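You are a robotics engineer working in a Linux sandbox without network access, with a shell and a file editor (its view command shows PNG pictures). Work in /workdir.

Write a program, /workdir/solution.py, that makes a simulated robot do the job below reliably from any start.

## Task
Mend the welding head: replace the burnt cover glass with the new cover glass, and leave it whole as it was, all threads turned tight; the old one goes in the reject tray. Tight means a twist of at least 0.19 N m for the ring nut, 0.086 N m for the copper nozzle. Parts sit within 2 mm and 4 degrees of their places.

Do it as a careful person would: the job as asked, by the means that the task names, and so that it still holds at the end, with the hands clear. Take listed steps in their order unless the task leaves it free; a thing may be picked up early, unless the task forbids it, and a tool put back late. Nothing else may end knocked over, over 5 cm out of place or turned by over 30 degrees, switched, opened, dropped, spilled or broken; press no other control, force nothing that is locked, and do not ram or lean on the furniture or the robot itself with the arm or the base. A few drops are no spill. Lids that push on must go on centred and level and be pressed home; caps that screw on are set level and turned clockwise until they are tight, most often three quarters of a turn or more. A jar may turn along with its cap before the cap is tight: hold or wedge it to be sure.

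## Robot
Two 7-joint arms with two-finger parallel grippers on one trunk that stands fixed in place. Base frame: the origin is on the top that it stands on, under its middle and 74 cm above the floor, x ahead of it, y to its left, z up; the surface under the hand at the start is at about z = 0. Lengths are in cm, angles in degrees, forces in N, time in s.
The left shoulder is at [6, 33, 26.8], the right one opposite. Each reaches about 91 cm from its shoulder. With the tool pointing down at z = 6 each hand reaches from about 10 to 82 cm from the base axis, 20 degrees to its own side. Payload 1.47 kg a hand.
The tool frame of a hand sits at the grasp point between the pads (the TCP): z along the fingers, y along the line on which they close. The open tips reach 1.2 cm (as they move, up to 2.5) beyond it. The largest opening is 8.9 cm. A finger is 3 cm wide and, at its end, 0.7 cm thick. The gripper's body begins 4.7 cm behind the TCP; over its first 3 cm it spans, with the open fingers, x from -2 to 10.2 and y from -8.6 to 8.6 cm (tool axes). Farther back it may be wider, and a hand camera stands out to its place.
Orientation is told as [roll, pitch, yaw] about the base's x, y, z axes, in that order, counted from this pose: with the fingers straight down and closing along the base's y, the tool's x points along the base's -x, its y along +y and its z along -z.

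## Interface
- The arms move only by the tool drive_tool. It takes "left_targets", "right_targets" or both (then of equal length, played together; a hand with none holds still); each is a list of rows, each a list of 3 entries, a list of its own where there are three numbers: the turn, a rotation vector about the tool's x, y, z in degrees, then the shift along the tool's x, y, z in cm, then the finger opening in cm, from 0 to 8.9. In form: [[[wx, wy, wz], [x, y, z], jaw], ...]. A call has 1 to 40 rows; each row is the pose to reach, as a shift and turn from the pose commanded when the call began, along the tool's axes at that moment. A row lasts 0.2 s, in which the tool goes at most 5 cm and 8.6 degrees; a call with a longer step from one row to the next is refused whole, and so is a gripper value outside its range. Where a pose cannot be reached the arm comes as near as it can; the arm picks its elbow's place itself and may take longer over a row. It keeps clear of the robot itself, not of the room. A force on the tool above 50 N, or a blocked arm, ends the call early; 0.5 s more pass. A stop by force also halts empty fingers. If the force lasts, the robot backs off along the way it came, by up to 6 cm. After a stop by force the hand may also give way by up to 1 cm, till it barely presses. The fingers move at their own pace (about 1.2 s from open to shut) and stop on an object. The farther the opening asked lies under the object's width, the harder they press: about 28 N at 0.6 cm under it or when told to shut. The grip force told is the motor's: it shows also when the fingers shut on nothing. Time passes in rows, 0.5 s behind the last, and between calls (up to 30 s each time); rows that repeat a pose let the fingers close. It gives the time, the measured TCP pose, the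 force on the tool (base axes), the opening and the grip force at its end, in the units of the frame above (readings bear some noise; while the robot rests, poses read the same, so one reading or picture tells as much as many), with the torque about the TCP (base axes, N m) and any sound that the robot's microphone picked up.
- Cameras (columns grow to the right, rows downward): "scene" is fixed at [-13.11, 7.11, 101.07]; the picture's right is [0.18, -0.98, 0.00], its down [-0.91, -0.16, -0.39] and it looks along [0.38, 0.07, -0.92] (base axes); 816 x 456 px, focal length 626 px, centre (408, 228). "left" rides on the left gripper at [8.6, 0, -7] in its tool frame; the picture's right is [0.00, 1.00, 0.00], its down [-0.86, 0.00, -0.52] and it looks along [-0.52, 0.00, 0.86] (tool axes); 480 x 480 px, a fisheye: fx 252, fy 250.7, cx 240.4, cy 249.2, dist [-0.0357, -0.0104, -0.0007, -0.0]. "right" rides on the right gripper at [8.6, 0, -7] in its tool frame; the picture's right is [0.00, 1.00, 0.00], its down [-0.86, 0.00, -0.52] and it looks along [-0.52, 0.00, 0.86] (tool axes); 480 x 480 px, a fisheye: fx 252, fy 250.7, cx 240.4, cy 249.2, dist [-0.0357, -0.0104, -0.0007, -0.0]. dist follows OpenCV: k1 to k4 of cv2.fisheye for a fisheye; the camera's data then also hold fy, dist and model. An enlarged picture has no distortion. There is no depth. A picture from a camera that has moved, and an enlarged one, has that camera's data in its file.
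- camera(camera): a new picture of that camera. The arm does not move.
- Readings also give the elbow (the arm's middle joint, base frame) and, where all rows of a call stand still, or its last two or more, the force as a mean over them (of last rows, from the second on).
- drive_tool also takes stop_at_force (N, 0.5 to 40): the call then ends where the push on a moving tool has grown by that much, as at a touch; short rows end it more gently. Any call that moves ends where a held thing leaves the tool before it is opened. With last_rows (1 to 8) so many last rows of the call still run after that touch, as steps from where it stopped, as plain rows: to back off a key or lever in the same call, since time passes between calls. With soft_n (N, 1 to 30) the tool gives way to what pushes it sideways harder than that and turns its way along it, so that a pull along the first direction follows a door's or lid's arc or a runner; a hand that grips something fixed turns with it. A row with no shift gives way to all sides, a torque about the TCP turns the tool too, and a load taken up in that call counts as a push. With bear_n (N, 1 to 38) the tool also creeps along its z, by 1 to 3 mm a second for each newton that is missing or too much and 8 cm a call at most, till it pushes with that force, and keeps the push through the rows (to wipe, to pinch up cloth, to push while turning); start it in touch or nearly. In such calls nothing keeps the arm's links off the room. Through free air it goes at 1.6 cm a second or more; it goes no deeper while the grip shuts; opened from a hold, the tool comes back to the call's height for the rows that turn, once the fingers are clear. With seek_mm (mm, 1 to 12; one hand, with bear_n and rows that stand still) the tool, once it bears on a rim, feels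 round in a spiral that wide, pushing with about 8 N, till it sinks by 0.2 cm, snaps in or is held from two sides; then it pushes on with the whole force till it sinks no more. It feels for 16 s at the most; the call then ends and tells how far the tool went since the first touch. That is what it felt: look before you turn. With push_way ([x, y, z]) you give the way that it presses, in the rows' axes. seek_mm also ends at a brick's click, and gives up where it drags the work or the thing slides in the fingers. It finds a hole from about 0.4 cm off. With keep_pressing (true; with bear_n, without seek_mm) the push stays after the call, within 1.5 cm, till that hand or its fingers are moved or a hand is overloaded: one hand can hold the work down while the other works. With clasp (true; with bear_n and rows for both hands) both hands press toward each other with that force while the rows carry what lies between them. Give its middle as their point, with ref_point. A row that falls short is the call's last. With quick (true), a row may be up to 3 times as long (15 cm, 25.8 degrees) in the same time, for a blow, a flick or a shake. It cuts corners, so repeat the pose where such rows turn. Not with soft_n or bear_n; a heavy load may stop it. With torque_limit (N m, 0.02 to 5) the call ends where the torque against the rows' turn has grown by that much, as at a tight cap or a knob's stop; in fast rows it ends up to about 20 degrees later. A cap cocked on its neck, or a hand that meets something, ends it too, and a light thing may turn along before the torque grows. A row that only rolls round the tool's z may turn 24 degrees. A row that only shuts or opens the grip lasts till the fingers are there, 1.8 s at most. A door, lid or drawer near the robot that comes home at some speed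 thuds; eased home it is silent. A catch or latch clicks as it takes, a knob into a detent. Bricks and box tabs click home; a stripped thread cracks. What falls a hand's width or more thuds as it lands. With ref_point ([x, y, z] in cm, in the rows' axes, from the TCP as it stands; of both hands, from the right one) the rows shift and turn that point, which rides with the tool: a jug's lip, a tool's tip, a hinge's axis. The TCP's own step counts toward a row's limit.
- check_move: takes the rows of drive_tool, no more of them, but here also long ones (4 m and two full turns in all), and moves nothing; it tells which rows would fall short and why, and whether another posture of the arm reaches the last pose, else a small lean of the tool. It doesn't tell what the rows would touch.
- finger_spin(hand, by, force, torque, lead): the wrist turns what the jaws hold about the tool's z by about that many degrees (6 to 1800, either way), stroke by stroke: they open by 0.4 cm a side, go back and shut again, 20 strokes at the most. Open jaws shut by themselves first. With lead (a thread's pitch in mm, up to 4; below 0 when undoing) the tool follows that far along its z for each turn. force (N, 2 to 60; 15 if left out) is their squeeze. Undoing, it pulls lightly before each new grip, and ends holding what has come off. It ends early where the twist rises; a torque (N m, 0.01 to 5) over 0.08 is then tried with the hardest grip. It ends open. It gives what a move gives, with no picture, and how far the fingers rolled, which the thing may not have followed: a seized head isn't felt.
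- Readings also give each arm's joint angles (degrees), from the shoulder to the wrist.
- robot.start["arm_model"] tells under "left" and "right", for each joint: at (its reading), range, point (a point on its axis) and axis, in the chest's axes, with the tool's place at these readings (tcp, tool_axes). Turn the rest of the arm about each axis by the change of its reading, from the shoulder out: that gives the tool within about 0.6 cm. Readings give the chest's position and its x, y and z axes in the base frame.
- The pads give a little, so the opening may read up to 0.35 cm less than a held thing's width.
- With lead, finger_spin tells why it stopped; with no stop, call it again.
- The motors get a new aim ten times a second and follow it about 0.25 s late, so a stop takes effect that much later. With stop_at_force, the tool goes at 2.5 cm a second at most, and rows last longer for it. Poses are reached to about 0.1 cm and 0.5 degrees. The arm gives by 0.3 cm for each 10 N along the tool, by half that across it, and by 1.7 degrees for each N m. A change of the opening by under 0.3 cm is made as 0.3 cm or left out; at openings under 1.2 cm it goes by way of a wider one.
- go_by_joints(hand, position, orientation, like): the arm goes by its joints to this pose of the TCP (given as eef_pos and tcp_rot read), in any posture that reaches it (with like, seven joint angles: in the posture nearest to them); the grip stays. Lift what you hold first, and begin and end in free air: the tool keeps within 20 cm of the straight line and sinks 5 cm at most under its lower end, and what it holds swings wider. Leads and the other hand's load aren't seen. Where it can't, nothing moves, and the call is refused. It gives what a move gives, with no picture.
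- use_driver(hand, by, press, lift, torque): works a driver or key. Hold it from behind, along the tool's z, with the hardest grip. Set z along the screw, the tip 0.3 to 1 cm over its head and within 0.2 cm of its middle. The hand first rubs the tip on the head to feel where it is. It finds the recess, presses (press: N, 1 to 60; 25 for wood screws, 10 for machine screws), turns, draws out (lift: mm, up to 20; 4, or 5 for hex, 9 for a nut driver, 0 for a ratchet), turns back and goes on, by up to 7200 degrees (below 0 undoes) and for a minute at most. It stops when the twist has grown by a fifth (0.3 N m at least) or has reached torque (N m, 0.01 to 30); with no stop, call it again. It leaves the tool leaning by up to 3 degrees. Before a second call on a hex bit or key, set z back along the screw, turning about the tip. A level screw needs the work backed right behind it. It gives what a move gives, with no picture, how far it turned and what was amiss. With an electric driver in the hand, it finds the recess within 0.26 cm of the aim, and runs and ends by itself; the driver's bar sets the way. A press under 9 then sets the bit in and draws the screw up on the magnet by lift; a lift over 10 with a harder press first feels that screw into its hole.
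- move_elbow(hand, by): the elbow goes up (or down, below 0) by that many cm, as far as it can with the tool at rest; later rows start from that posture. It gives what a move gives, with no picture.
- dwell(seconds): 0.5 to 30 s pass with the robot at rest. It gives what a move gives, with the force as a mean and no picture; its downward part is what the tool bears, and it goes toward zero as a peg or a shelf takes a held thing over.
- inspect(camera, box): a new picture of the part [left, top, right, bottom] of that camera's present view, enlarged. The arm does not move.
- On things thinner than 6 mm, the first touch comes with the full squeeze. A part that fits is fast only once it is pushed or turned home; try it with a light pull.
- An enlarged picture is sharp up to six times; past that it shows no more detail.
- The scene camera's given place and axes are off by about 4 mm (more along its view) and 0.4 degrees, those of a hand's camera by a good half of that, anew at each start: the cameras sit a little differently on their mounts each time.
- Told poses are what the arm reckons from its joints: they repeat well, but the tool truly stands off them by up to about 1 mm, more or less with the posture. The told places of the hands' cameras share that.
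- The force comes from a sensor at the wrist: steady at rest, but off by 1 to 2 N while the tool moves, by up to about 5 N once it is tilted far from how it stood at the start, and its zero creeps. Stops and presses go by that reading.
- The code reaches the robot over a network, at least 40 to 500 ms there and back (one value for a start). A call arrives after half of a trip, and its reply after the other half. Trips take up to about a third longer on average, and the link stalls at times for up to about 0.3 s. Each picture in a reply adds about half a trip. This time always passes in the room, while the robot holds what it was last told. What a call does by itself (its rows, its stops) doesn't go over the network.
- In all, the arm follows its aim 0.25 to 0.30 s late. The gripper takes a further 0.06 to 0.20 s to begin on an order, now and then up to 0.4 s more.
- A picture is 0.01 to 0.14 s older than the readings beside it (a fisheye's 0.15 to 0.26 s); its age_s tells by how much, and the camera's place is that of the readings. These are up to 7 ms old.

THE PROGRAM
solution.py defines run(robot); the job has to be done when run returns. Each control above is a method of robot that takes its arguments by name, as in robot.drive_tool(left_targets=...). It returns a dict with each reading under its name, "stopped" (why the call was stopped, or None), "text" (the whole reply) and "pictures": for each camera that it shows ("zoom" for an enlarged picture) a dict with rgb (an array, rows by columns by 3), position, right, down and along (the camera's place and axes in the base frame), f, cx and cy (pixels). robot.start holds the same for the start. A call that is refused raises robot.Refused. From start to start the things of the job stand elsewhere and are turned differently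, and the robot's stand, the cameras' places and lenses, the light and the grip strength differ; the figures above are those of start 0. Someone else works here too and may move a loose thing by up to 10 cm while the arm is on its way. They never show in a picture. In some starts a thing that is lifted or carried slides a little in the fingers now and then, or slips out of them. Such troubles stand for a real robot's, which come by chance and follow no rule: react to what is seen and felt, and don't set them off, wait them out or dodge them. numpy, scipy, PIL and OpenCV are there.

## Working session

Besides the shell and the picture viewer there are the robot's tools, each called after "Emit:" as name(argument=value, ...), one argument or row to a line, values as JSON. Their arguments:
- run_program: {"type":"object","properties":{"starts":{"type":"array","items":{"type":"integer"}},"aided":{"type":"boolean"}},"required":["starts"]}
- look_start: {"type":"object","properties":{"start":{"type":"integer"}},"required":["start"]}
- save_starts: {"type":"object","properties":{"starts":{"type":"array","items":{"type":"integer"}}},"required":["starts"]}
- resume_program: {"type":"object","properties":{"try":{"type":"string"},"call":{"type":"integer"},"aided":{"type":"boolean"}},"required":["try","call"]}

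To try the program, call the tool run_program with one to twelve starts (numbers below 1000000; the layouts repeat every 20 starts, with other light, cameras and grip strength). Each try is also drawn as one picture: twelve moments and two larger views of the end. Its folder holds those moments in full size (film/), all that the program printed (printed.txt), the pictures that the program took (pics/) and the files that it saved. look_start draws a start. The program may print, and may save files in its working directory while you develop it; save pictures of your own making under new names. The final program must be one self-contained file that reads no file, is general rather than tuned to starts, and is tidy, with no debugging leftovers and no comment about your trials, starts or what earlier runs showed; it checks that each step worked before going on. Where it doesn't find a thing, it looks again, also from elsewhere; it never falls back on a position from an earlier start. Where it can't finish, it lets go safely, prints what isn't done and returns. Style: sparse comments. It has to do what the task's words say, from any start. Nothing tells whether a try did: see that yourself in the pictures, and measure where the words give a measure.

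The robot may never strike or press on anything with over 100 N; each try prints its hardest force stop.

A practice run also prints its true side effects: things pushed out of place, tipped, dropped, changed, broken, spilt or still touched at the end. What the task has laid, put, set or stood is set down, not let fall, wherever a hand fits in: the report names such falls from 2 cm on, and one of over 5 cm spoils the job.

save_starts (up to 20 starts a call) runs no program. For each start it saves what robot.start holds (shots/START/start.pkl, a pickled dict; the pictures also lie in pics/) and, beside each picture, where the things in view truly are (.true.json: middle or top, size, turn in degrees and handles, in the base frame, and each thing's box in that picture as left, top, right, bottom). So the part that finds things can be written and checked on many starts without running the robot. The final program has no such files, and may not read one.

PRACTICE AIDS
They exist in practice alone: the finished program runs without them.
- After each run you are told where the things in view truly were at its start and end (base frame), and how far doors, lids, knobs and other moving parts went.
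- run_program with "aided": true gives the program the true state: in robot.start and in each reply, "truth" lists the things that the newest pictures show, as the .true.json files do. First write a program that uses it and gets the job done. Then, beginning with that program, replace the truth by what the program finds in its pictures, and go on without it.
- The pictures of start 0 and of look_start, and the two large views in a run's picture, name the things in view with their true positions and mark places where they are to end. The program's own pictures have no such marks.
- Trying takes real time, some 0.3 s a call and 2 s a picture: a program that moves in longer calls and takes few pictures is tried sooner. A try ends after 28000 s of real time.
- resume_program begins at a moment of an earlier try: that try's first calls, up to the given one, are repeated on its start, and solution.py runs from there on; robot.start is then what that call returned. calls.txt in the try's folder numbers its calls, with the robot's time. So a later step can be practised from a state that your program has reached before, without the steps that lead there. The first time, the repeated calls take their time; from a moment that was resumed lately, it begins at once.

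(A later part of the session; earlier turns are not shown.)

```bash
cd /workdir && cat dev/main.py
```

```text
"""Replace the cover glass of the welding head.

The ring nut is undone and lifted off together with the cone, shield and nozzle, so the
nozzle's thread stays shut. Lengths are in cm, angles in degrees, forces in N.
"""
from collections import namedtuple

import cv2
import numpy as np
from scipy import ndimage
from scipy.optimize import least_squares
from scipy.spatial.transform import Rotation

UP = np.array([0.0, 0.0, 1.0])
DOWN = np.diag([-1.0, 1.0, -1.0])
SHOULDER = {"left": np.array([6.0, 33.0]), "right": np.array([6.0, -33.0])}


class Trouble(Exception):
    pass


def unit(v):
    return v / np.maximum(np.linalg.norm(v, axis=-1, keepdims=True), 1e-9)


def at(xy, z):
    return np.array([xy[0], xy[1], z], float)


def turn(rotvec):
    return Rotation.from_rotvec(rotvec, degrees=True).as_matrix()


def bearing(v):
    return float(np.degrees(np.arctan2(v[1], v[0])))


def heading(angle):
    return np.array([np.cos(np.radians(angle)), np.sin(np.radians(angle)), 0.0])


def apart(a, b):
    return float(np.hypot(a[0] - b[0], a[1] - b[1]))


ROUND = np.array([heading(angle) for angle in range(0, 360, 5)])
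WAYS = ROUND[::2, :2].T


# ---------------------------------------------------------------- parts

class Part(namedtuple("Part", "name rims height grip colour")):
    """A round part. Its rims (radius, z), its height and the TCP's height count from its foot."""

    def points(self, foot, lean=(0, 0, 0)):
        return foot + np.concatenate([ROUND * radius + UP * z for radius, z in self.rims]) @ turn(lean).T


NOZZLE = Part("nose", [(1.11, 0), (1.11, 0.8), (0.39, 2.97)], 3.0, -0.5,
              lambda blue, red, yellow: (red > 0.13) & (yellow < 0.42))
GLASS = Part("new glass", [(1.475, 0), (1.475, 1.6)], 1.6, 3.42,
             lambda blue, red, yellow: blue > 0.36)
BURNT = Part("burnt glass", [(1.475, 0), (1.475, 1.6)], 1.6, 3.4,
             lambda blue, red, yellow: (blue < -0.16) & (red > 0.04) & (red < 0.22) & (yellow < 0.33))
GAS = Part("gas ring", [(1.5, 0), (1.5, 1.0)], 1.0, 2.6,
           lambda blue, red, yellow: (yellow > 0.28) & (red < 0.15))
SEAL = Part("seal ring", [(1.49, 0), (1.49, 0.82), (1.42, 0.9)], 0.9, 2.6,
            lambda blue, red, yellow: red > 0.25)

SEAT = 6.9
NOZZLE_HOME = 14.3
NOZZLE_STANDING = 6.6
NUT_GRIP = 12.9
NUT_PITCH = 0.15
NUT_JAW = 5.8
RING_JAW = 4.2
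TRAY_FLOOR = 0.4


# ---------------------------------------------------------------- arms

class Pose(namedtuple("Pose", "p yaw lean")):
    """A TCP pose: place, unwrapped yaw, and a lean (rotation vector) away from pointing down."""

    def __new__(cls, p, yaw, lean=(0, 0, 0)):
        return super().__new__(cls, np.array(p, float), float(yaw), np.array(lean, float))

    @property
    def axes(self):
        return turn(self.lean) @ turn(UP * self.yaw) @ DOWN

    def shifted(self, by):
        return Pose(self.p + by, self.yaw, self.lean)

    def at_height(self, z):
        return Pose(at(self.p, z), self.yaw, self.lean)

    def toward(self, other, t):
        return Pose(*(a + (b - a) * t for a, b in zip(self, other)))


def path(poses, step, swing, roll):
    """Poses in between, at most step cm and swing degrees apart (roll degrees on the spot)."""
    track = []
    for a, b in zip(poses, poses[1:]):
        shift, lean = np.linalg.norm(b.p - a.p), np.linalg.norm(b.lean - a.lean)
        angle = (abs(b.yaw - a.yaw) + lean) / (roll if shift + lean < 1e-6 else swing)
        count = int(np.ceil(max(shift / step, angle) - 1e-6))
        track += [a.toward(b, (i + 1) / count) for i in range(count)]
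    return track or [poses[-1]]


class Arm:
    def __init__(self, robot, side):
        self.robot, self.side = robot, side
        self.read(robot.start)
        self.aim = self.measured(0.0)
        self.jaw = min(self.opening, 8.9)

    def read(self, reply):
        self.pos = np.array(reply[self.side + "_eef_pos"], float)
        self.axes = Rotation.from_euler("xyz", reply[self.side + "_tcp_rot"], degrees=True).as_matrix() @ DOWN
        self.force = np.array(reply[self.side + "_force"], float)
        self.twist = float(reply[self.side + "_ft_torque"][2])
        self.opening = float(reply[self.side + "_opening"])

    def measured(self, near_yaw):
        normal = np.cross(-UP, self.axes[:, 2])
        lean = unit(normal) * np.degrees(np.arctan2(np.linalg.norm(normal), -self.axes[2, 2]))
        yaw = bearing((turn(-lean) @ self.axes @ DOWN)[:, 0])
        return Pose(self.pos, near_yaw + (yaw - near_yaw + 180) % 360 - 180, lean)

    def rows(self, track):
        back, rows = self.aim.axes.T, []
        for pose in track:
            spin = Rotation.from_matrix(back @ pose.axes).as_rotvec(degrees=True)
            if abs(pose.yaw - self.aim.yaw) > 175:
                spin = UP * (self.aim.yaw - pose.yaw)
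            rows.append([spin.tolist(), (back @ (pose.p - self.aim.p)).tolist(), float(self.jaw)])
        return {self.side + "_targets": rows}

    def play(self, track, **options):
        """Drive through the poses, one a row; False if the arm stopped or fell short."""
        while track:
            count = next((i for i, pose in enumerate(track) if i == 40 or abs(pose.yaw - self.aim.yaw) > 175), None)
            part, track = track[:count], track[count:] if count else []
            start, end = self.aim, part[-1]
            reply = self.robot.drive_tool(**self.rows(part), **options)
            self.read(reply)
            if reply["stopped"] and "row's line" in reply["stopped"] and end.yaw == start.yaw:
                way = unit(end.p - start.p)
                self.aim = start.shifted(way * ((self.pos - start.p) @ way))
                return False
            if reply["stopped"] or "out of reach" in reply["text"]:
                self.aim = self.measured((start.yaw + end.yaw) / 2)
                return False
            self.aim = end
        return True

    def move(self, *poses, step=4.0, rest=0, **options):
        return self.play(path([self.aim, *poses], step, 8.0, 22.6) + [poses[-1]] * rest, **options)

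    def set_jaw(self, opening):
        if opening != self.jaw:
            self.jaw = opening
            self.play([self.aim])

    def reaches(self, *poses):
        track = path([self.aim, *poses], 8.0, 30.0, 30.0)
        return len(track) <= 40 and "fall short" not in self.robot.check_move(**self.rows(track))["text"]

    def park(self):
        """Swing the left arm round its shoulder and turn its bulky joints away from the work."""
        centre, start = SHOULDER[self.side], self.aim
        first, radius = bearing(start.p[:2] - centre), apart(start.p, centre)
        angles = np.linspace(first, 140, int(abs(140 - first) / 10) + 2)
        reaches = np.interp(angles, [max(first, 60), 140], [radius, 42])
        self.move(*(Pose(at(centre, 42) + reach * heading(angle), start.yaw) for angle, reach in zip(angles, reaches)))
        try:
            self.robot.go_by_joints(hand=self.side, position=self.pos.tolist(), orientation=[0, 0, self.aim.yaw],
                                    like=[-180, -9, 40, 94, 0, 94, 35])
        except self.robot.Refused:
            pass


# ---------------------------------------------------------------- pictures

Match = namedtuple("Match", "foot lean misfit outline")


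class Camera:
    """A picture's camera, corrected by mount: a shift and a turn in its own axes."""

    def __init__(self, picture, mount):
        axes = np.column_stack([picture[key] for key in ("right", "down", "along")])
        self.eye = picture["position"] + axes @ mount[:3]
        self.axes = axes @ turn(mount[3:])
        self.focal = np.array([picture["f"], picture.get("fy", picture["f"])])
        self.centre = np.array([picture["cx"], picture["cy"]])
        self.dist = picture.get("dist")

    def bend(self, angle):
        if self.dist is None:
            return np.tan(np.minimum(angle, 1.5))
        return angle * np.polyval([*self.dist[::-1], 1.0], np.minimum(angle, 1.5) ** 2)

    def project(self, points):
        local = (points - self.eye) @ self.axes
        angle = np.arctan2(np.linalg.norm(local[..., :2], axis=-1), local[..., 2])
        return self.centre + self.focal * unit(local[..., :2]) * self.bend(angle)[..., None]

    def on_level(self, pixels, z):
        flat = (pixels - self.centre) / self.focal
        angles = np.linspace(0, 1.5, 1500)
        angle = np.interp(np.linalg.norm(flat, axis=-1), self.bend(angles), angles)[..., None]
        rays = np.concatenate([unit(flat) * np.sin(angle), np.cos(angle)], -1) @ self.axes.T
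        return self.eye + rays * ((z - self.eye[2]) / np.minimum(rays[..., 2:], -1e-3))

    def pixel_size(self, point):
        return np.linalg.norm(point - self.eye) / self.focal[0]

    def gaps(self, points, outline):
        """How far the points' outline stands out from the given one, in cm, all round."""
        return ((self.project(points) @ WAYS).max(0) - outline) * self.pixel_size(points.mean(0))


class View(Camera):
    def __init__(self, picture, mount, balance):
        super().__init__(picture, mount)
        self.picture = picture
        self.rgb = cv2.GaussianBlur(picture["rgb"].astype(np.float32), (0, 0), 0.8) * balance
        r, g, b = self.rgb.transpose(2, 0, 1)
        self.tints = (b - r) / (b + r + 10), (r - g) / (r + g + 10), (g - b) / (g + b + 10)

    def sample(self, image, points):
        pixels = self.project(points)
        return ndimage.map_coordinates(image.astype(np.float32), [pixels[..., 1], pixels[..., 0]], order=1)

    def patches(self, mask):
        mask = mask.astype(np.uint8)
        if self.dist is None:
            mask = cv2.morphologyEx(mask, cv2.MORPH_OPEN, np.ones((5, 5), np.uint8))
        borders, _ = cv2.findContours(mask, cv2.RETR_EXTERNAL, cv2.CHAIN_APPROX_NONE)
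        return [border[:, 0].astype(np.float32) for border in borders if len(border) > 16]

    def matches(self, part, z, spread=(5, 5, 0, 0, 0), near=None):
        """Fit the part to each patch of its colour, best first. spread frees x, y, z and two leans."""
        found = []
        gains = (1,) if self.dist is None else (1, 1.3, 1.7)
        for border in (b for gain in gains for b in self.patches(part.colour(*(gain * t for t in self.tints)))):
            middle = self.on_level((border.min(0) + border.max(0)) / 2, z + part.height / 2)
            if not 1.4 < np.ptp(border, axis=0).max() * self.pixel_size(middle) < 7:
                continue
            outline, start = (border @ WAYS).max(0) + 0.5, at(middle if near is None else near, z)

            def pose(u):
                return start + (u * spread)[:3], at((u * spread)[3:], 0)

            def gaps(u):
                return self.gaps(part.points(*pose(u)), outline)

            def strain(u):
                gap = gaps(u)
                return np.r_[gap / (1 + (gap / 0.03) ** 2) ** 0.25, 0.03 * u]

            u = least_squares(strain, np.zeros(5), max_nfev=40).x
            found.append(Match(*pose(u), np.percentile(abs(gaps(u)), 75), outline))
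        return sorted(found, key=lambda match: match.misfit)

    def shows_wall(self, part, foot):
        """Whether the part's colour is where its wall would face the camera."""
        facing = bearing(self.eye - foot)
        wall = np.array([foot + 1.5 * heading(facing + angle) + UP * part.height * level
                         for angle in range(-40, 41, 8) for level in (0.3, 0.5, 0.75)])
        return self.sample(part.colour(*self.tints), wall).mean() > 0.5


class Eye:
    """The camera on the working hand."""

    def __init__(self, robot, arm):
        self.robot, self.arm = robot, arm
        self.first = robot.start["pictures"][arm.side]
        self.first_pos, self.first_axes = arm.pos, arm.axes
        self.mount = np.zeros(6)
        palm = np.median(self.first["rgb"][430:460, 180:300].reshape(-1, 3), axis=0) + 1
        self.balance = (palm[1] / palm).astype(np.float32)

    def wide(self):
        return View(self.robot.camera(camera=self.arm.side)["pictures"][self.arm.side], self.mount, self.balance)

    def close(self, point, radius=3.5):
        lens = Camera(self.first, self.mount)
        point = self.first_pos + self.first_axes @ self.arm.axes.T @ (point - self.arm.pos)
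        half = min(radius / lens.pixel_size(point), 230)
        middle = np.clip(lens.project(point), half, 479 - half)
        reply = self.robot.inspect(camera=self.arm.side, box=[int(v) for v in (*(middle - half), *(middle + half))])
        return View(reply["pictures"]["zoom"], self.mount, self.balance)

    def calibrate(self, part, sightings):
        """Fit the camera's mount and the place of a fixed part to its outlines; gives that place."""
        foot = sightings[0][1].foot
        spread = np.array([0.2, 0.2, 0.3, 0.25, 0.25, 0.25])

        def gaps(u):
            points = part.points(foot + at(u[6:], 0))
            return np.concatenate([Camera(view.picture, u[:6] * spread).gaps(points, match.outline)
                                   for view, match in sightings] + [0.12 * u[:6]])

        u = least_squares(gaps, np.zeros(8)).x
        self.mount = u[:6] * spread
        return foot + at(u[6:], 0)


# ---------------------------------------------------------------- bench

def column(centre, radius, top):
    return at(centre, top) + np.concatenate([ROUND[::3] * radius, ROUND[::9] * radius / 2])


def block(centre, xs, ys, top):
    grid = np.meshgrid(*(np.linspace(a, b, int((b - a) / 1.2) + 2) for a, b in (xs, ys)), [top])
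    return at(centre, 0) + np.stack(grid, -1).reshape(-1, 3)


class Bench:
    """What stands about, as points that carry the height of the thing's top."""

    GRID = np.stack(np.meshgrid(np.arange(-5.0, 70), np.arange(-40.0, 55), [0.0], indexing="ij"), -1)[:, :, 0]

    def __init__(self):
        self.things = {
            "mast": np.concatenate([column((0, 0), 5, 5), block((0, 0), (-12, 7.4), (-3.2, 3.2), 10.6)]
                                   + [column((x, 0), 1.9, 100) for x in (0, -3, -6)]),
            "arms": np.concatenate([column(centre, 6.5, 40) for centre in SHOULDER.values()])}

    def add_head(self, axis):
        self.things["head"] = np.concatenate([
            block(axis, (-5.6, 9.7), (-7.4, 7.4), 0.9), block(axis, (-4.2, 4.6), (-4.9, 4.9), 5.7),
            block(axis, (4.6, 12), (-1.8, 1.8), 4.9), block(axis, (-2, 2), (-6.5, -4.9), 3.6), column(axis, 2.1, 10.4)])

    def add_leaflet(self, view):
        """The leaflet is pale, stands beyond the head and leans back from its front edge."""
        light = view.rgb[..., 1]
        pale = (abs(view.tints[0] + 0.02) < 0.06) & (light > 0.9 * np.median(light[view.tints[0] > 0.08]))
        mask = (view.sample(pale, self.GRID) > 0.5) & (self.GRID[..., 0] > self.things["head"][:, 0].max() - 2)
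        mask = ndimage.binary_opening(ndimage.binary_closing(mask, np.ones((3, 3))), np.ones((2, 7)))
        depth = np.cumsum(np.maximum.accumulate(mask, axis=0), axis=0)
        points = (self.GRID + np.minimum(2 * depth, 27)[..., None] * UP)[::2, ::2].reshape(-1, 3)
< truncated lines 352-387 >
...22, 28) for y in (-16, -6, 4, 14)]

    def __init__(self, robot):
        self.robot = robot
        self.arm = Arm(robot, "right")
        self.eye = Eye(robot, self.arm)
        self.bench = Bench()
        self.held = ()
        self.hang = 0.0
        self.head = self.tray = self.stroke = None
        self.places = {}

    # ---- getting about

    def plan(self, goal, *then):
        """A clear route to the goal from which the arm also reaches the poses after it."""
        start = self.arm.aim
        height = 19.0 if self.head is None else self.bench.things["nose"][0, 2]
        height = max(10.6, height) + max(self.hang, 2.5) + 1.8
        rise, drop = (pose.at_height(max(height, pose.p[2])) for pose in (start, goal))
        routes = [[goal], [rise, drop, goal]]
        for hub in self.HUBS:
            hub = at(hub, max(rise.p[2], drop.p[2]))
            routes.append([rise, Pose(hub, start.yaw), Pose(hub, goal.yaw), drop, goal])

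        def cost(route):
            track = path([start, *route], 2.5, 20, 20)
            gaps = [self.bench.clearance(pose, self.arm.opening, self.hang) for pose in track]
            return len(track) + sum(30 * max(0, 1.5 - gap) + max(0, 3 - gap) for gap in gaps)

        if apart(start.p, goal.p) < 2 and start.yaw == goal.yaw:
            routes = routes[:1]
        return next((route for route in sorted(routes, key=cost)[:4] if self.arm.reaches(*route, *then)), None)

    def travel(self, goal, *then):
        route = self.plan(goal, *then)
        return route is not None and self.arm.move(*route, rest=1)

    def hover(self, point, low, high):
        """Go over the point, turned so that the hand fits when it comes down to the height low."""
        def cost(yaw):
            gap = self.bench.clearance(Pose(at(point, low), yaw), self.arm.opening + 0.8, 0, spare=2.8)
            return 400 * max(0, 0.8 - gap) + 60 * max(0, 2 - gap) + abs(yaw) - 20 * (yaw == self.arm.aim.yaw)

        most = bearing(point[:2] - SHOULDER["right"]) - 10
        for yaw in sorted((yaw for yaw in range(-300, 120, 15) if most - 340 < yaw < most), key=cost)[:12]:
            if self.travel(Pose(at(point, high), yaw), Pose(at(point, low), yaw)):
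                return
        raise Trouble(f"the hand cannot get to {np.round(point[:2])}")

    def touch_down(self, z, force=4.0):
        """Lower until something bears the load; gives how far above z that was."""
        self.arm.move(self.arm.aim.at_height(min(z + 1.3, self.arm.aim.p[2])), step=1.5, stop_at_force=8)
        self.arm.move(self.arm.aim.at_height(z - 0.7), step=0.2, stop_at_force=force)
        return self.arm.pos[2] - z

    def rise(self, z):
        self.arm.move(self.arm.aim.at_height(z), step=2.5, rest=1)

    # ---- finding things

    def views(self):
        """Wide pictures, from where the hand is and then from other places."""
        yield self.eye.wide()
        for lookout in self.LOOKOUTS:
            if self.travel(Pose(lookout, 0)):
                yield self.eye.wide()

    def spot(self, view, part, z):
        for match in view.matches(part, z):
            if match.misfit < 0.22 and apart(match.foot, (22, 0)) < 42 and not self.bench.on_leaflet(match.foot):
                return match.foot
        return None

    def search(self, part, z):
        for view in self.views():
            foot = self.spot(view, part, z)
            if foot is not None:
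                return foot
        raise Trouble(f"the {part.name} is not to be seen")

    def measure(self, part, foot, spread=(1, 1, 0, 0, 0)):
        view = self.eye.close(foot + UP * part.height / 2)
        found = view.matches(part, foot[2], spread, foot)
        return view, found[0] if found and found[0].misfit < 0.08 else None

    def close_in(self, part, foot, low, high):
        """Hover over the part and measure it, following it if it has been moved."""
        for _ in range(5):
            self.hover(foot, low, high)
            _, match = self.measure(part, foot)
            if match and apart(match.foot, foot) < 1.2:
                return match.foot
            foot = match.foot if match else self.search(part, foot[2])
        raise Trouble(f"the {part.name} cannot be made out")

    def find_tray(self):
        for view in self.views():
            _, red, yellow = view.tints
            for border in view.patches((yellow > 0.2) & (red < 0.2)):
                outline = view.on_level(border, 2.0)[:, :2].astype(np.float32)
                middle, size, angle = cv2.minAreaRect(outline)
                if abs(max(size) - 11.2) < 1.3 and abs(min(size) - 9.2) < 1.3:
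                    corners = cv2.boxPoints((middle, size, angle))
                    rim = np.concatenate([np.linspace(a, b, 10) for a, b in zip(corners, np.roll(corners, 1, 0))])
                    self.bench.things["tray"] = np.column_stack([rim, np.full(len(rim), 2.5)])
                    self.tray = at(middle, TRAY_FLOOR)
                    return
        raise Trouble("the reject tray is not to be seen")

    def find_head(self):
        for view in self.views():
            seen = [match.foot for match in view.matches(NOZZLE, NOZZLE_HOME) if match.misfit < 0.22]
            if seen:
                self.head = min(seen, key=lambda foot: foot[0])
                self.bench.add_head(self.head)
                self.bench.add_leaflet(view)
                self.put_on_map(NOZZLE, self.head)
                return view
        raise Trouble("the welding head is not to be seen")

    def put_on_map(self, part, foot):
        self.places[part.name] = foot
        self.bench.things[part.name] = column(foot, 2.6 if part is NOZZLE else 1.5, foot[2] + 3.2)

    def sight_head(self):
        """See the nozzle from several sides, which also tells how the camera sits on the hand."""
        sightings = []
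        for height, yaw in ((27, -30), (21.5, -30), (21.5, 55), (27, 55), (24, 10), (24, -70)):
            if len(sightings) < 3 and self.travel(Pose(at(self.head, height) + (0.5, -1, 0) - 1.5 * heading(90), yaw)):
                view, match = self.measure(NOZZLE, self.head)
                if match:
                    sightings.append((view, match))
        if len(sightings) < 3:
            raise Trouble("the nozzle cannot be made out")
        self.head = self.eye.calibrate(NOZZLE, sightings)
        self.bench.add_head(self.head)
        self.put_on_map(NOZZLE, self.head)

    # ---- the ring nut

    def nut_pose(self, yaw, z=NUT_GRIP):
        return Pose(at(self.head, z), yaw)

    def find_stroke(self):
        """The widest run of yaws through which the open hand can turn round the nut."""
        self.stroke = (0, 0, 0)
        for middle in (0, -200, 55, -120):
            route = self.plan(self.nut_pose(middle, 21.5), self.nut_pose(middle))
            ends = [middle, middle]
            for side, step in enumerate((-11.25, 11.25) if route else ()):
                while abs(ends[side] + step - middle) <= (101.25 if step < 0 else 56.25):
                    pose = self.nut_pose(ends[side] + step)
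                    if self.bench.clearance(pose, NUT_JAW, 0, spare=2.8) < 0.5:
                        break
                    if not self.arm.reaches(*route, self.nut_pose(middle), pose):
                        break
                    ends[side] += step
            self.stroke = max(self.stroke, (ends[0], middle, ends[1]), key=np.ptp)
            if np.ptp(self.stroke) >= 78:
                break
        if np.ptp(self.stroke) < 20:
            raise Trouble("there is no room to turn the ring nut")

    def grip_nut(self):
        self.arm.set_jaw(4.5)
        if not 4.8 < self.arm.opening < 5.4:
            raise Trouble("the ring nut is not between the fingers")

    def screw(self, yaw, **options):
        """Turn the gripped nut to this yaw, following its thread."""
        start = self.arm.aim
        end = self.nut_pose(yaw, start.p[2] + NUT_PITCH * (yaw - start.yaw) / 360)
        count = max(1, int(np.ceil(abs(yaw - start.yaw) / 22.6)))
        return self.arm.play([start.toward(end, (i + 1) / count) for i in range(count)], **options)

    def regrip_nut(self, yaw):
        self.arm.set_jaw(NUT_JAW)
        self.arm.move(self.nut_pose(self.arm.aim.yaw, self.arm.aim.p[2]), self.nut_pose(yaw, self.arm.aim.p[2]))
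        self.grip_nut()

    def undo_nut(self):
        first, middle, last = self.stroke
        if not self.travel(self.nut_pose(middle, 21.5), self.nut_pose(middle)):
            raise Trouble("the hand cannot get to the ring nut")
        self.arm.move(self.nut_pose(middle, 17.5), step=2.5)
        if not self.arm.move(self.nut_pose(middle), step=0.5, stop_at_force=8):
            raise Trouble("the hand met something on its way to the ring nut")
        self.regrip_nut(first)
        turned = 0
        while turned < 2500:
            self.screw(last)
            turned += last - first
            if turned > 1080:
                before = self.arm.aim
                if self.arm.move(before.shifted(UP * 0.8), step=0.1, stop_at_force=6):
                    self.held, self.hang = (NOZZLE,), 7.6
                    self.arm.move(self.nut_pose(middle, self.arm.aim.p[2]))
                    self.bench.things["nose"] = column(self.head, 2.1, 10.4)
                    self.rise(20.5)
                    return
                self.arm.move(before.at_height(min(before.p[2], NUT_GRIP + 0.45)))
            self.regrip_nut(first)
        raise Trouble("the ring nut does not come off")

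    def tighten_nut(self):
        first, middle, last = self.stroke
        turned = 0
        while turned < 2000:
            start = self.arm.aim.yaw
            free = self.screw(first, torque_limit=0.15)
            turned += start - self.arm.aim.yaw
            if not free:
                break
            self.regrip_nut(last)
        if not 800 < turned < 2000:
            raise Trouble("the ring nut does not run down its thread")
        self.arm.set_jaw(NUT_JAW)
        self.arm.move(self.nut_pose(self.arm.aim.yaw + 22.5 * ((last - self.arm.aim.yaw) // 22.5), NUT_GRIP))
        zero, most = self.arm.twist, 0.0
        self.grip_nut()
        for _ in range(30):
            if self.arm.aim.yaw - 3 < first:
                self.regrip_nut(last)
            self.screw(self.arm.aim.yaw - 3)
            most = max(most, self.arm.twist - zero)
            if most > 0.31:
                break
        self.release(NUT_JAW)
        self.arm.move(self.nut_pose(middle))
        self.rise(21.5)
        if most < 0.22:
            raise Trouble("the ring nut does not get tight")

    # ---- carrying

    def release(self, jaw):
        self.arm.set_jaw(jaw)
        self.held, self.hang = (), 0.0

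    def in_hand(self):
        """Where the foot of the load is from the TCP, and how it leans."""
        base, top = self.held[0], self.held[-1]
        below = sum(part.height for part in self.held[:-1])
        foot = self.arm.pos - UP * (0.83 if base is NOZZLE else base.grip - below)
        _, match = self.measure(top, foot, (0.1, 0.1, 0.6, *[0.7 if top is NOZZLE else 3] * 2))
        if match is None:
            raise Trouble(f"the {top.name} is not in the fingers")
        return match.foot - foot, match.lean

    def pick(self, parts, foot):
        """Take the pile of parts from under the hovering hand."""
        base, high = parts[0], self.arm.aim.p[2]
        grip = Pose(at(foot, foot[2] + base.grip), self.arm.aim.yaw)
        self.arm.move(grip.at_height(high), grip.at_height(min(high, grip.p[2] + 3.5)), step=2.5)
        if not self.arm.move(grip, step=0.5, stop_at_force=6):
            raise Trouble(f"the hand met something on its way to the {base.name}")
        width = 5.1 if base is NOZZLE else 3.0
        self.arm.set_jaw(width - 0.65)
        if abs(self.arm.opening - width) > 0.3:
            raise Trouble(f"the {base.name} is not between the fingers")
        self.held, self.hang = parts, 7.6 if base is NOZZLE else 3.5
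        self.bench.things.pop(base.name, None) if base is not NOZZLE else None
        self.rise(high)

    def set_down(self, foot, jaw):
        """Set the load on what is under it, with its foot at this point."""
        base = self.held[0]
        goal = Pose(at(foot, foot[2] + base.grip), self.arm.aim.yaw)
        self.arm.move(goal.at_height(self.arm.aim.p[2]), rest=1)
        shift, lean = self.in_hand()
        gap = self.touch_down(goal.p[2] - shift[2])
        if gap > 0.4:
            raise Trouble(f"the {base.name} does not go down")
        self.release(jaw)

    def run(self):
        arm = self.arm
        Arm(self.robot, "left").park()
        arm.move(Pose(at(self.LOOKOUTS[0], arm.aim.p[2]), 0), rest=1)
        survey = self.find_head()
        self.put_on_map(GLASS, self.search(GLASS, 0))
        self.find_tray()
        arm.set_jaw(NUT_JAW)
        self.sight_head()
        self.find_stroke()
        spot = self.bench.free_spots(survey, self.head)[0]
        self.undo_nut()

        self.hover(spot, 6.1, 12)
        self.set_down(at(spot, NOZZLE_STANDING), 6.2)
        self.rise(14)
        self.put_on_map(NOZZLE, at(spot, NOZZLE_STANDING))

        arm.set_jaw(RING_JAW)
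        self.hover(self.head, SEAT + BURNT.grip, 16.5)
        self.measure(SEAL, at(self.head, SEAT + 2.6))
        self.pick((GAS, SEAL), at(self.head, SEAT + 1.6))
        glass = self.close_in(GLASS, self.places[GLASS.name], GLASS.grip, 10)
        self.set_down(at(glass, 1.6), RING_JAW)
        self.rise(10)
        self.measure(SEAL, at(glass, 2.6))

        self.hover(self.head, SEAT + BURNT.grip, 15)
        self.measure(BURNT, at(self.head, SEAT))
        self.pick((BURNT,), at(self.head, SEAT))
        self.hover(self.tray, TRAY_FLOOR + BURNT.grip, 14)
        self.find_tray()
        self.set_down(self.tray, RING_JAW)
        self.rise(10)
        self.measure(BURNT, self.tray)

        seal = self.close_in(SEAL, at(glass, 2.6), GLASS.grip, 10)
        self.pick((GLASS, GAS, SEAL), at(seal, 0))
        self.hover(self.head, SEAT + GLASS.grip, 13.5)
        self.set_down(at(self.head, SEAT), RING_JAW)
        self.rise(16.5)
        self.measure(SEAL, at(self.head, SEAT + 2.6))

        arm.set_jaw(6.2)
        nose = self.close_in(NOZZLE, self.places[NOZZLE.name], 6.1, 14)
        self.pick((NOZZLE,), nose)
        self.bench.things["nose"] = column(self.head, 2.1, 10.4)
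        if not self.travel(self.nut_pose(self.stroke[1], 20), self.nut_pose(self.stroke[1])):
            raise Trouble("the hand cannot get to the head")
        self.in_hand()
        if self.touch_down(NUT_GRIP + 0.45, 5) > 0.5:
            raise Trouble("the nose does not go down")
        self.tighten_nut()
        self.measure(NOZZLE, self.head)
        self.rise(30)


def run(robot):
    try:
        Repair(robot).run()
    except Trouble as trouble:
        print("Not done:", trouble)
```

```bash
cd /workdir && cat dev/dbg.py dev/lib.py; ls runs; ls dev
```

```text
# ================================================================ dev logging
import pickle, time as _time
_LOG = open('log.txt', 'w'); _STATE = {'truth': {}, 'clock': 0, 'n': 0}; _SHOTS = []
def log(*a):
    print(*a, file=_LOG); _LOG.flush()
def _fmt(v):
    if isinstance(v, Part): return v.name
    if isinstance(v, View): return 'view'
    if isinstance(v, Match): return f'Match({np.round(v.foot,2)}, lean {np.round(v.lean[:2],1)}, misfit {v.misfit:.3f})'
    if isinstance(v, Pose): return f'Pose({np.round(v.p,2)},{v.yaw:.0f})'
    if isinstance(v, np.ndarray): return str(np.round(v, 2))
    if isinstance(v, (tuple, list)): return '(' + ', '.join(_fmt(x) for x in v[:8]) + ')'
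    if isinstance(v, float): return f'{v:.2f}'
    return str(v)[:60]
class _Spy:
    def __init__(s, robot): s._r = robot; s.start = robot.start; s.Refused = robot.Refused; s._see(robot.start)
    def _see(s, r):
        _STATE['clock'] = r.get('clock', _STATE['clock'])
        for t in r.get('truth') or []:
            if 'centre' in t and t['name'] not in ('leaflet', 'bench bin'):
                new = (t['centre'], t['tilt'], t['yaw']); old = _STATE['truth'].get(t['name'])
                if old is None or np.abs(np.subtract(old[0], new[0])).max() > 0.01 or old[1] != new[1]:
                    log('        *', t['name'], t['centre'], 'tilt', t['tilt'], 'yaw', t['yaw']); _STATE['truth'][t['name']] = new
    def __getattr__(s, name):
        def call(**kw):
            _STATE['n'] += 1
            r = getattr(s._r, name)(**kw); k = 'left' if 'left_targets' in kw else 'right'
            ex = ' / '.join(l for l in r['text'].split('\n') if not l.startswith(('left_', 'right_', 'chest', 'clock', 'head pan', 'truth')) and 'joints allow' not in l)
            if name == 'drive_tool':
                log(f"    [{_STATE['n']}] t={r['clock']} n={len(kw[k+'_targets'])} p={r[k+'_eef_pos']} rpy={r[k+'_tcp_rot']} F={r[k+'_force']} T={r[k+'_ft_torque'][2]} o={r[k+'_opening']} g={r[k+'_grasp_force']}", ex[:170])
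            elif name == 'check_move':
                if 'fall short' in r['text']: log(f"    [{_STATE['n']}] check:", ex[:150])
            else:
                log(f"    [{_STATE['n']}] {name}", ex[:60] + str(r.get('left_joint angles')) if name not in ('camera', 'inspect') else '')
            s._see(r)
            return r
        return call
def _wrap(cls, name, enter=True):
    f = getattr(cls, name)
    def g(self, *a, **k):
        if enter: log(f'> {name}', _fmt(a))
        out = f(self, *a, **k)
        if out is not None: log(f'< {name}', '' if enter else _fmt(a), '=', _fmt(out))
        return out
    setattr(cls, name, g)
for _n, _f in list(vars(Repair).items()):
    if callable(_f) and not _n.startswith('_') and _n not in ('nut_pose', 'views', 'plan', 'screw', 'grip_nut', 'regrip_nut', 'rise', 'release', 'put_on_map', 'run', 'travel'):
        _wrap(Repair, _n, _n not in ('spot',))
_wrap(Eye, 'calibrate', False)
_matches = View.matches
def _logmatches(self, part, z, *a, **k):
    out = _matches(self, part, z, *a, **k)
    log('      matches', part.name, _fmt(out[:3]))
    pic = dict(self.picture, rgb=cv2.imencode('.png', self.picture['rgb'])[1])
    _SHOTS[:] = [dict(pic=pic, out=[tuple(m) for m in out], call=_STATE['n'], part=part.name, z=z, args=a, mount=_STATE['job'].eye.mount, balance=_STATE['job'].eye.balance, truth=dict(_STATE['truth']), pos=_STATE['job'].arm.pos)]
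    with open('shots.pkl', 'ab') as f: pickle.dump(_SHOTS[0], f)
    return out
View.matches = _logmatches
_init = Repair.__init__
def _loginit(self, robot): _STATE['job'] = self; _init(self, robot)
Repair.__init__ = _loginit
_run = run
def run(robot):
    _run(_Spy(robot)); print('t', _STATE['clock'], 'calls', _STATE['n'])
import pickle, json, glob, sys, os, time
os.chdir('/workdir')
exec(open('dev/main.py').read())
np.set_printoptions(linewidth=200,suppress=True)
def truth(ts, name):
    for t in ts:
        if t['name'] == name and 'centre' in t: return t
def save(path, rows, size=None):
    if size: rows=[[cv2.resize(i,(size,size),interpolation=cv2.INTER_AREA if size<i.shape[0] else cv2.INTER_CUBIC) for i in r] for r in rows]
    n=max(len(r) for r in rows); rows=[r+[np.zeros_like(r[0])]*(n-len(r)) for r in rows]
    cv2.imwrite(path, np.vstack([np.hstack(r) for r in rows])[:,:,::-1])
def loadpic(path):
    j=json.load(open(path[:-4]+'.json')); p={k:(np.array(v,float) if isinstance(v,list) else v) for k,v in j.items()}
    p['rgb']=cv2.imread(path)[:,:,::-1].copy(); return p
def shots(run):
    out=[]; f=open(f'runs/{run}/shots.pkl','rb')
    while True:
        try: s=pickle.load(f)
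        except EOFError: return out
        s['view']=View(dict(s['pic'],rgb=cv2.imdecode(s['pic']['rgb'],1)),s['mount'],s['balance']); out.append(s)
PARTS={p.name:p for p in (NOZZLE,GLASS,BURNT,GAS,SEAL)}
def overlay(v,part,pts=None):
    im=v.picture['rgb'].copy()
    for b in v.patches(part.colour(*v.tints)): cv2.polylines(im,[b.astype(np.int32)],True,(0,255,0),1)
    if pts is not None:
        for u in v.project(pts): cv2.circle(im,tuple(np.round(u).astype(int)),1,(255,255,0),-1)
    return im
002_start0
003_start0
004_start0
005_start0
006_start0
006_start14
007_start0
008_start0
008_start14
009_start0
010_start0
011_start0
012_start0
013_start1
013_start13
013_start14
013_start18
013_start2
013_start3
013_start5
013_start7
014_start1
014_start14
014_start18
014_start2
015_start14
015_start2
016_start14
016_start18
016_start2
016_start3
base.py
dbg.py
e1.py
e2.py
e3.py
e4.py
e5.py
e6.py
e7.py
e8.py
e9.py
lib.py
main.py
motion.py
s1.py
sheet.py
t1.py
t2.py
t3.py
t4.py
t5.py
t6.py
t7.py
view.py
```

```bash
cd /workdir && sed -n 345,395p dev/main.py; ls runs/016_start2 runs/016_start2/film; cat runs/016_start2/printed.txt
```

```text
        light = view.rgb[..., 1]
        pale = (abs(view.tints[0] + 0.02) < 0.06) & (light > 0.9 * np.median(light[view.tints[0] > 0.08]))
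        mask = (view.sample(pale, self.GRID) > 0.5) & (self.GRID[..., 0] > self.things["head"][:, 0].max() - 2)
        mask = ndimage.binary_opening(ndimage.binary_closing(mask, np.ones((3, 3))), np.ones((2, 7)))
        depth = np.cumsum(np.maximum.accumulate(mask, axis=0), axis=0)
        points = (self.GRID + np.minimum(2 * depth, 27)[..., None] * UP)[::2, ::2].reshape(-1, 3)
        self.things["leaflet"] = points[points[:, 2] > 0]

    def on_leaflet(self, point):
        return bool((np.hypot(*(self.things["leaflet"] - point).T[:2]) < 1.5).any())

    def points(self):
        return np.concatenate(list(self.things.values()))

    def clearance(self, pose, jaw, hang, spare=0.0):
        """The gap round a hand that points down, leaving out what is within spare of its axis."""
        x, y, z = ((self.points() - pose.p) @ turn(UP * pose.yaw)).T
        side = jaw / 2
        boxes = [(0, side, side, -hang), (0, 1.5, side + 0.8, -2.5), (0, 1.5, side + 1.6, -1), (0, 1.9, side + 4.2, 1.8),
                 (0, 3.8, 6.5, 4.7), (-6.3, 4.3, 2.5, 4.7), (-5, 2, 1.5, 1.5)]
        gaps = np.min([np.max([abs(x - middle) - long, abs(y) - wide, bottom - z], axis=0)
                       for middle, long, wide, bottom in boxes], axis=0)
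        return gaps[np.hypot(x, y) >= spare].min()

    def free_spots(self, view, near):
        """Places on the bare table with room for the hand, best first."""
        bare = (view.tints[0] > 0.05) & (view.tints[0] < 0.24) & (view.rgb[..., 2] > 60)
        room = ndimage.distance_transform_edt(view.sample(bare, self.GRID) > 0.5)
        spots = []
        for spot, free in zip(self.GRID[::2, ::2].reshape(-1, 3), room[::2, ::2].ravel()):
            if free >= 4 and 14 < spot[0] < 48 and -30 < spot[1] < near[1] and apart(spot, SHOULDER["right"]) > 20:
                gaps = {name: np.hypot(*(points - spot).T[:2]).min() for name, points in self.things.items() if len(points)}
                crowding = sum(max(0, (5 if name in ("head", "tray") else 12) - gap) for name, gap in gaps.items())
                spots.append((4 * crowding + 4 * max(0, 6 - free) + apart(spot, near) + 0.5 * spot[1], spot))
        return [spot for _, spot in sorted(spots, key=lambda entry: entry[0])]


# ---------------------------------------------------------------- the job

class Repair:
    LOOKOUTS = [(25, 0, 36), (28, -16, 36), (27, 16, 36), (38, -6, 38), (20, -8, 26)]
    HUBS = [(x, y) for x in (17, 22, 28) for y in (-16, -6, 4, 14)]

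    def __init__(self, robot):
        self.robot = robot
        self.arm = Arm(robot, "right")
        self.eye = Eye(robot, self.arm)
        self.bench = Bench()
        self.held = ()
        self.hang = 0.0
        self.head = self.tray = self.stroke = None
runs/016_start2:
calls.txt
film
film.png
log.txt
pics
printed.txt
shots.pkl
solution.py

runs/016_start2/film:
00_0s.png
01_17s.png
02_34s.png
03_51s.png
04_69s.png
05_86s.png
06_98s.png
07_122s.png
08_159s.png
09_194s.png
10_229s.png
11_262s.png
t 261.8 calls 182
```

```bash
cd /workdir && grep -v "matches\|> measure\|inspect\|\* spatter\|\* copper\|\* reject" runs/016_start3/log.txt | cut -c1-200 | tail -75
```

```text
        * new cover glass [32.2, -8.2, 0.8] tilt 0 yaw -50.0
        * gas ring [32.2, -8.2, 1.8] tilt 0 yaw -104.0
        * seal ring [32.2, -8.2, 2.8] tilt 0 yaw -104.0
< touch_down  = -0.13
    [89] t=119.0 n=1 p=[32.15, -8.32, 4.16] rpy=[0.2, -0.1, -15.0] F=[-0.1, 0.3, -0.3] T=0.01 o=4.23 g=0.1 
    [90] t=120.5 n=4 p=[32.14, -8.32, 10.01] rpy=[0.2, -0.1, -15.0] F=[-0.1, -0.1, -0.3] T=0.01 o=4.23 g=0.1 
< measure  = (view, Match([32.08 -8.29  2.6 ], lean [0. 0.], misfit 0.020))
> hover ([26.96  9.91 14.3 ], 10.30, 15)
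    [93] t=123.3 n=8 p=[26.94, 9.95, 15.0] rpy=[0.1, -0.1, -15.0] F=[-0.1, -0.4, -0.1] T=0.01 o=4.23 g=0.0 
< measure  = (view, None)
> pick ((burnt glass), [26.96  9.91  6.9 ])
    [95] t=124.5 n=1 p=[26.89, 9.92, 13.82] rpy=[0.1, -0.1, -15.0] F=[0.2, 0.0, -0.2] T=0.01 o=4.23 g=0.0 
    [96] t=126.5 n=7 p=[26.97, 9.91, 10.24] rpy=[0.1, -0.1, -15.0] F=[-0.2, 0.0, 0.0] T=0.01 o=4.23 g=0.1 
    [97] t=128.4 n=1 p=[26.98, 9.91, 10.27] rpy=[0.2, -0.1, -15.0] F=[-0.1, 0.1, 0.2] T=0.01 o=2.88 g=16.6 
    [98] t=129.7 n=3 p=[26.96, 9.91, 14.99] rpy=[0.1, -0.1, -15.0] F=[0.2, 0.0, -0.3] T=0.01 o=2.88 g=17.0 
        * burnt cover glass [27.0, 10.0, 12.4] tilt 0 yaw -90.0
> hover ([13.62  3.89  0.4 ], 3.80, 14)
    [100] t=134.7 n=20 p=[13.61, 3.86, 13.97] rpy=[0.1, -0.1, -149.7] F=[-0.1, -0.1, -0.3] T=0.01 o=2.88 g=16.2 
        * burnt cover glass [13.6, 4.0, 11.4] tilt 0 yaw 135.0
> find_tray ()
    [101] camera 
        * burnt cover glass [13.7, 4.0, 11.4] tilt 0 yaw 135.0
    [103] t=139.8 n=20 p=[25.02, -0.01, 36.05] rpy=[0.1, 0.0, 0.1] F=[-0.2, -0.2, -0.3] T=0.0 o=2.88 g=16.3 
        * burnt cover glass [25.0, 0.1, 33.5] tilt 0 yaw -75.0
    [104] camera 
> set_down ([13.73  3.42  0.4 ], 4.20)
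    [105] t=141.5 n=4 p=[13.72, 3.4, 36.03] rpy=[0.0, 0.0, 0.1] F=[0.2, -0.3, -0.3] T=0.01 o=2.88 g=16.5 
        * burnt cover glass [13.7, 3.5, 33.5] tilt 0 yaw -75.0
> in_hand ()
< measure  = (view, Match([13.9   3.44 32.43], lean [1.4 0.4], misfit 0.033))
< in_hand  = ([ 0.18  0.04 -0.2 ], [1.37 0.37 0.  ])
> touch_down (4.00)
    [107] t=154.7 n=21 p=[13.75, 3.4, 5.21] rpy=[0.0, 0.0, 0.0] F=[0.4, -0.2, 0.0] T=0.01 o=2.88 g=16.7 
        * burnt cover glass [13.7, 3.5, 2.7] tilt 0 yaw -75.0
    [108] t=157.4 n=10 p=[13.78, 3.49, 3.78] rpy=[0.0, -0.1, 0.1] F=[-0.1, -0.4, 0.1] T=0.01 o=2.88 g=16.3 stopped in row 10 (right hand): the force on the tool changed by as much as was asked; the co
        * burnt cover glass [13.8, 3.6, 1.2] tilt 0 yaw -75.0
< touch_down  = -0.22
    [109] t=159.2 n=1 p=[13.75, 3.36, 3.78] rpy=[0.0, -0.1, 0.1] F=[0.2, -0.4, -0.3] T=0.01 o=4.17 g=0.1 
        * burnt cover glass [13.7, 3.5, 1.2] tilt 0 yaw -75.0
    [110] t=160.7 n=4 p=[13.76, 3.37, 9.98] rpy=[0.0, 0.0, 0.0] F=[0.2, -0.2, -0.5] T=0.0 o=4.17 g=0.0 
< measure  = (view, None)
> close_in (seal ring, [32.13 -8.32  2.6 ], 3.42, 10)
> hover ([32.13 -8.32  2.6 ], 3.42, 10)
    [113] t=163.2 n=7 p=[32.14, -8.37, 10.01] rpy=[0.0, 0.2, -14.8] F=[0.3, -0.2, -0.7] T=0.01 o=4.17 g=0.0 
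< measure  = (view, Match([32.08 -8.3   2.6 ], lean [0. 0.], misfit 0.022))
< close_in  = [32.08 -8.3   2.6 ]
> pick ((new glass, gas ring, seal ring), [32.08 -8.3   0.  ])
    [115] t=164.8 n=3 p=[32.09, -8.33, 6.91] rpy=[-0.1, 0.2, -14.8] F=[0.5, -0.1, -0.2] T=0.01 o=4.17 g=0.0 
    [116] t=166.9 n=7 p=[32.15, -8.29, 3.4] rpy=[0.0, 0.2, -14.8] F=[0.2, -0.3, -0.3] T=0.01 o=4.17 g=0.1 
    [117] t=169.0 n=1 p=[32.15, -8.28, 3.41] rpy=[0.0, 0.2, -14.8] F=[-0.2, -0.5, -0.1] T=0.01 o=3.0 g=16.1 
    [118] t=170.5 n=4 p=[32.06, -8.3, 10.0] rpy=[0.0, 0.2, -14.8] F=[0.3, -0.1, -1.0] T=0.01 o=2.97 g=16.5 
        * new cover glass [32.1, -8.2, 7.4] tilt 0 yaw -51.0
        * gas ring [32.1, -8.2, 8.4] tilt 0 yaw -104.0
        * seal ring [32.1, -8.2, 9.4] tilt 0 yaw -104.0
> hover ([26.96  9.91 14.3 ], 10.32, 13.50)
        * seal ring [32.1, -8.2, 9.3] tilt 0 yaw -104.0
    [120] t=173.2 n=9 p=[27.01, 9.91, 13.47] rpy=[0.0, 0.1, -14.8] F=[0.3, 0.1, -1.2] T=0.01 o=2.97 g=16.4 
        * new cover glass [27.1, 10.0, 10.9] tilt 0 yaw -51.0
        * gas ring [27.0, 10.0, 11.9] tilt 0 yaw -104.0
        * seal ring [27.0, 10.0, 12.8] tilt 0 yaw -104.0
> set_down ([26.96  9.91  6.9 ], 4.20)
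    [121] t=174.3 n=2 p=[27.02, 9.88, 13.48] rpy=[0.0, 0.1, -14.8] F=[0.4, 0.2, -1.2] T=0.01 o=2.97 g=16.1 
> in_hand ()
< measure  = (view, Match([27.02  9.91 12.59], lean [0.5 0.6], misfit 0.022))
< in_hand  = ([-0.    0.03 -0.07], [0.45 0.58 0.  ])
> touch_down (10.39)
    [123] t=176.0 n=2 p=[26.98, 9.93, 11.63] rpy=[-0.1, 0.1, -14.8] F=[-0.1, 0.1, -0.9] T=0.01 o=2.97 g=16.5 
        * new cover glass [27.0, 10.0, 9.0] tilt 0 yaw -51.0
        * gas ring [27.0, 10.0, 10.0] tilt 0 yaw -104.0
        * seal ring [27.0, 10.0, 11.0] tilt 0 yaw -104.0
    [124] t=177.8 n=10 p=[26.98, 9.96, 10.9] rpy=[-0.1, 0.2, -14.8] F=[0.1, 0.0, -1.0] T=0.01 o=2.97 g=16.4 stopped in row 6 (right hand): the force on the tool changed by as much as was asked; the co
        * new cover glass [27.0, 10.0, 8.3] tilt 0 yaw -51.0
        * gas ring [27.0, 10.0, 9.3] tilt 0 yaw -104.0
        * seal ring [27.0, 10.0, 10.2] tilt 0 yaw -104.0
< touch_down  = 0.51
```

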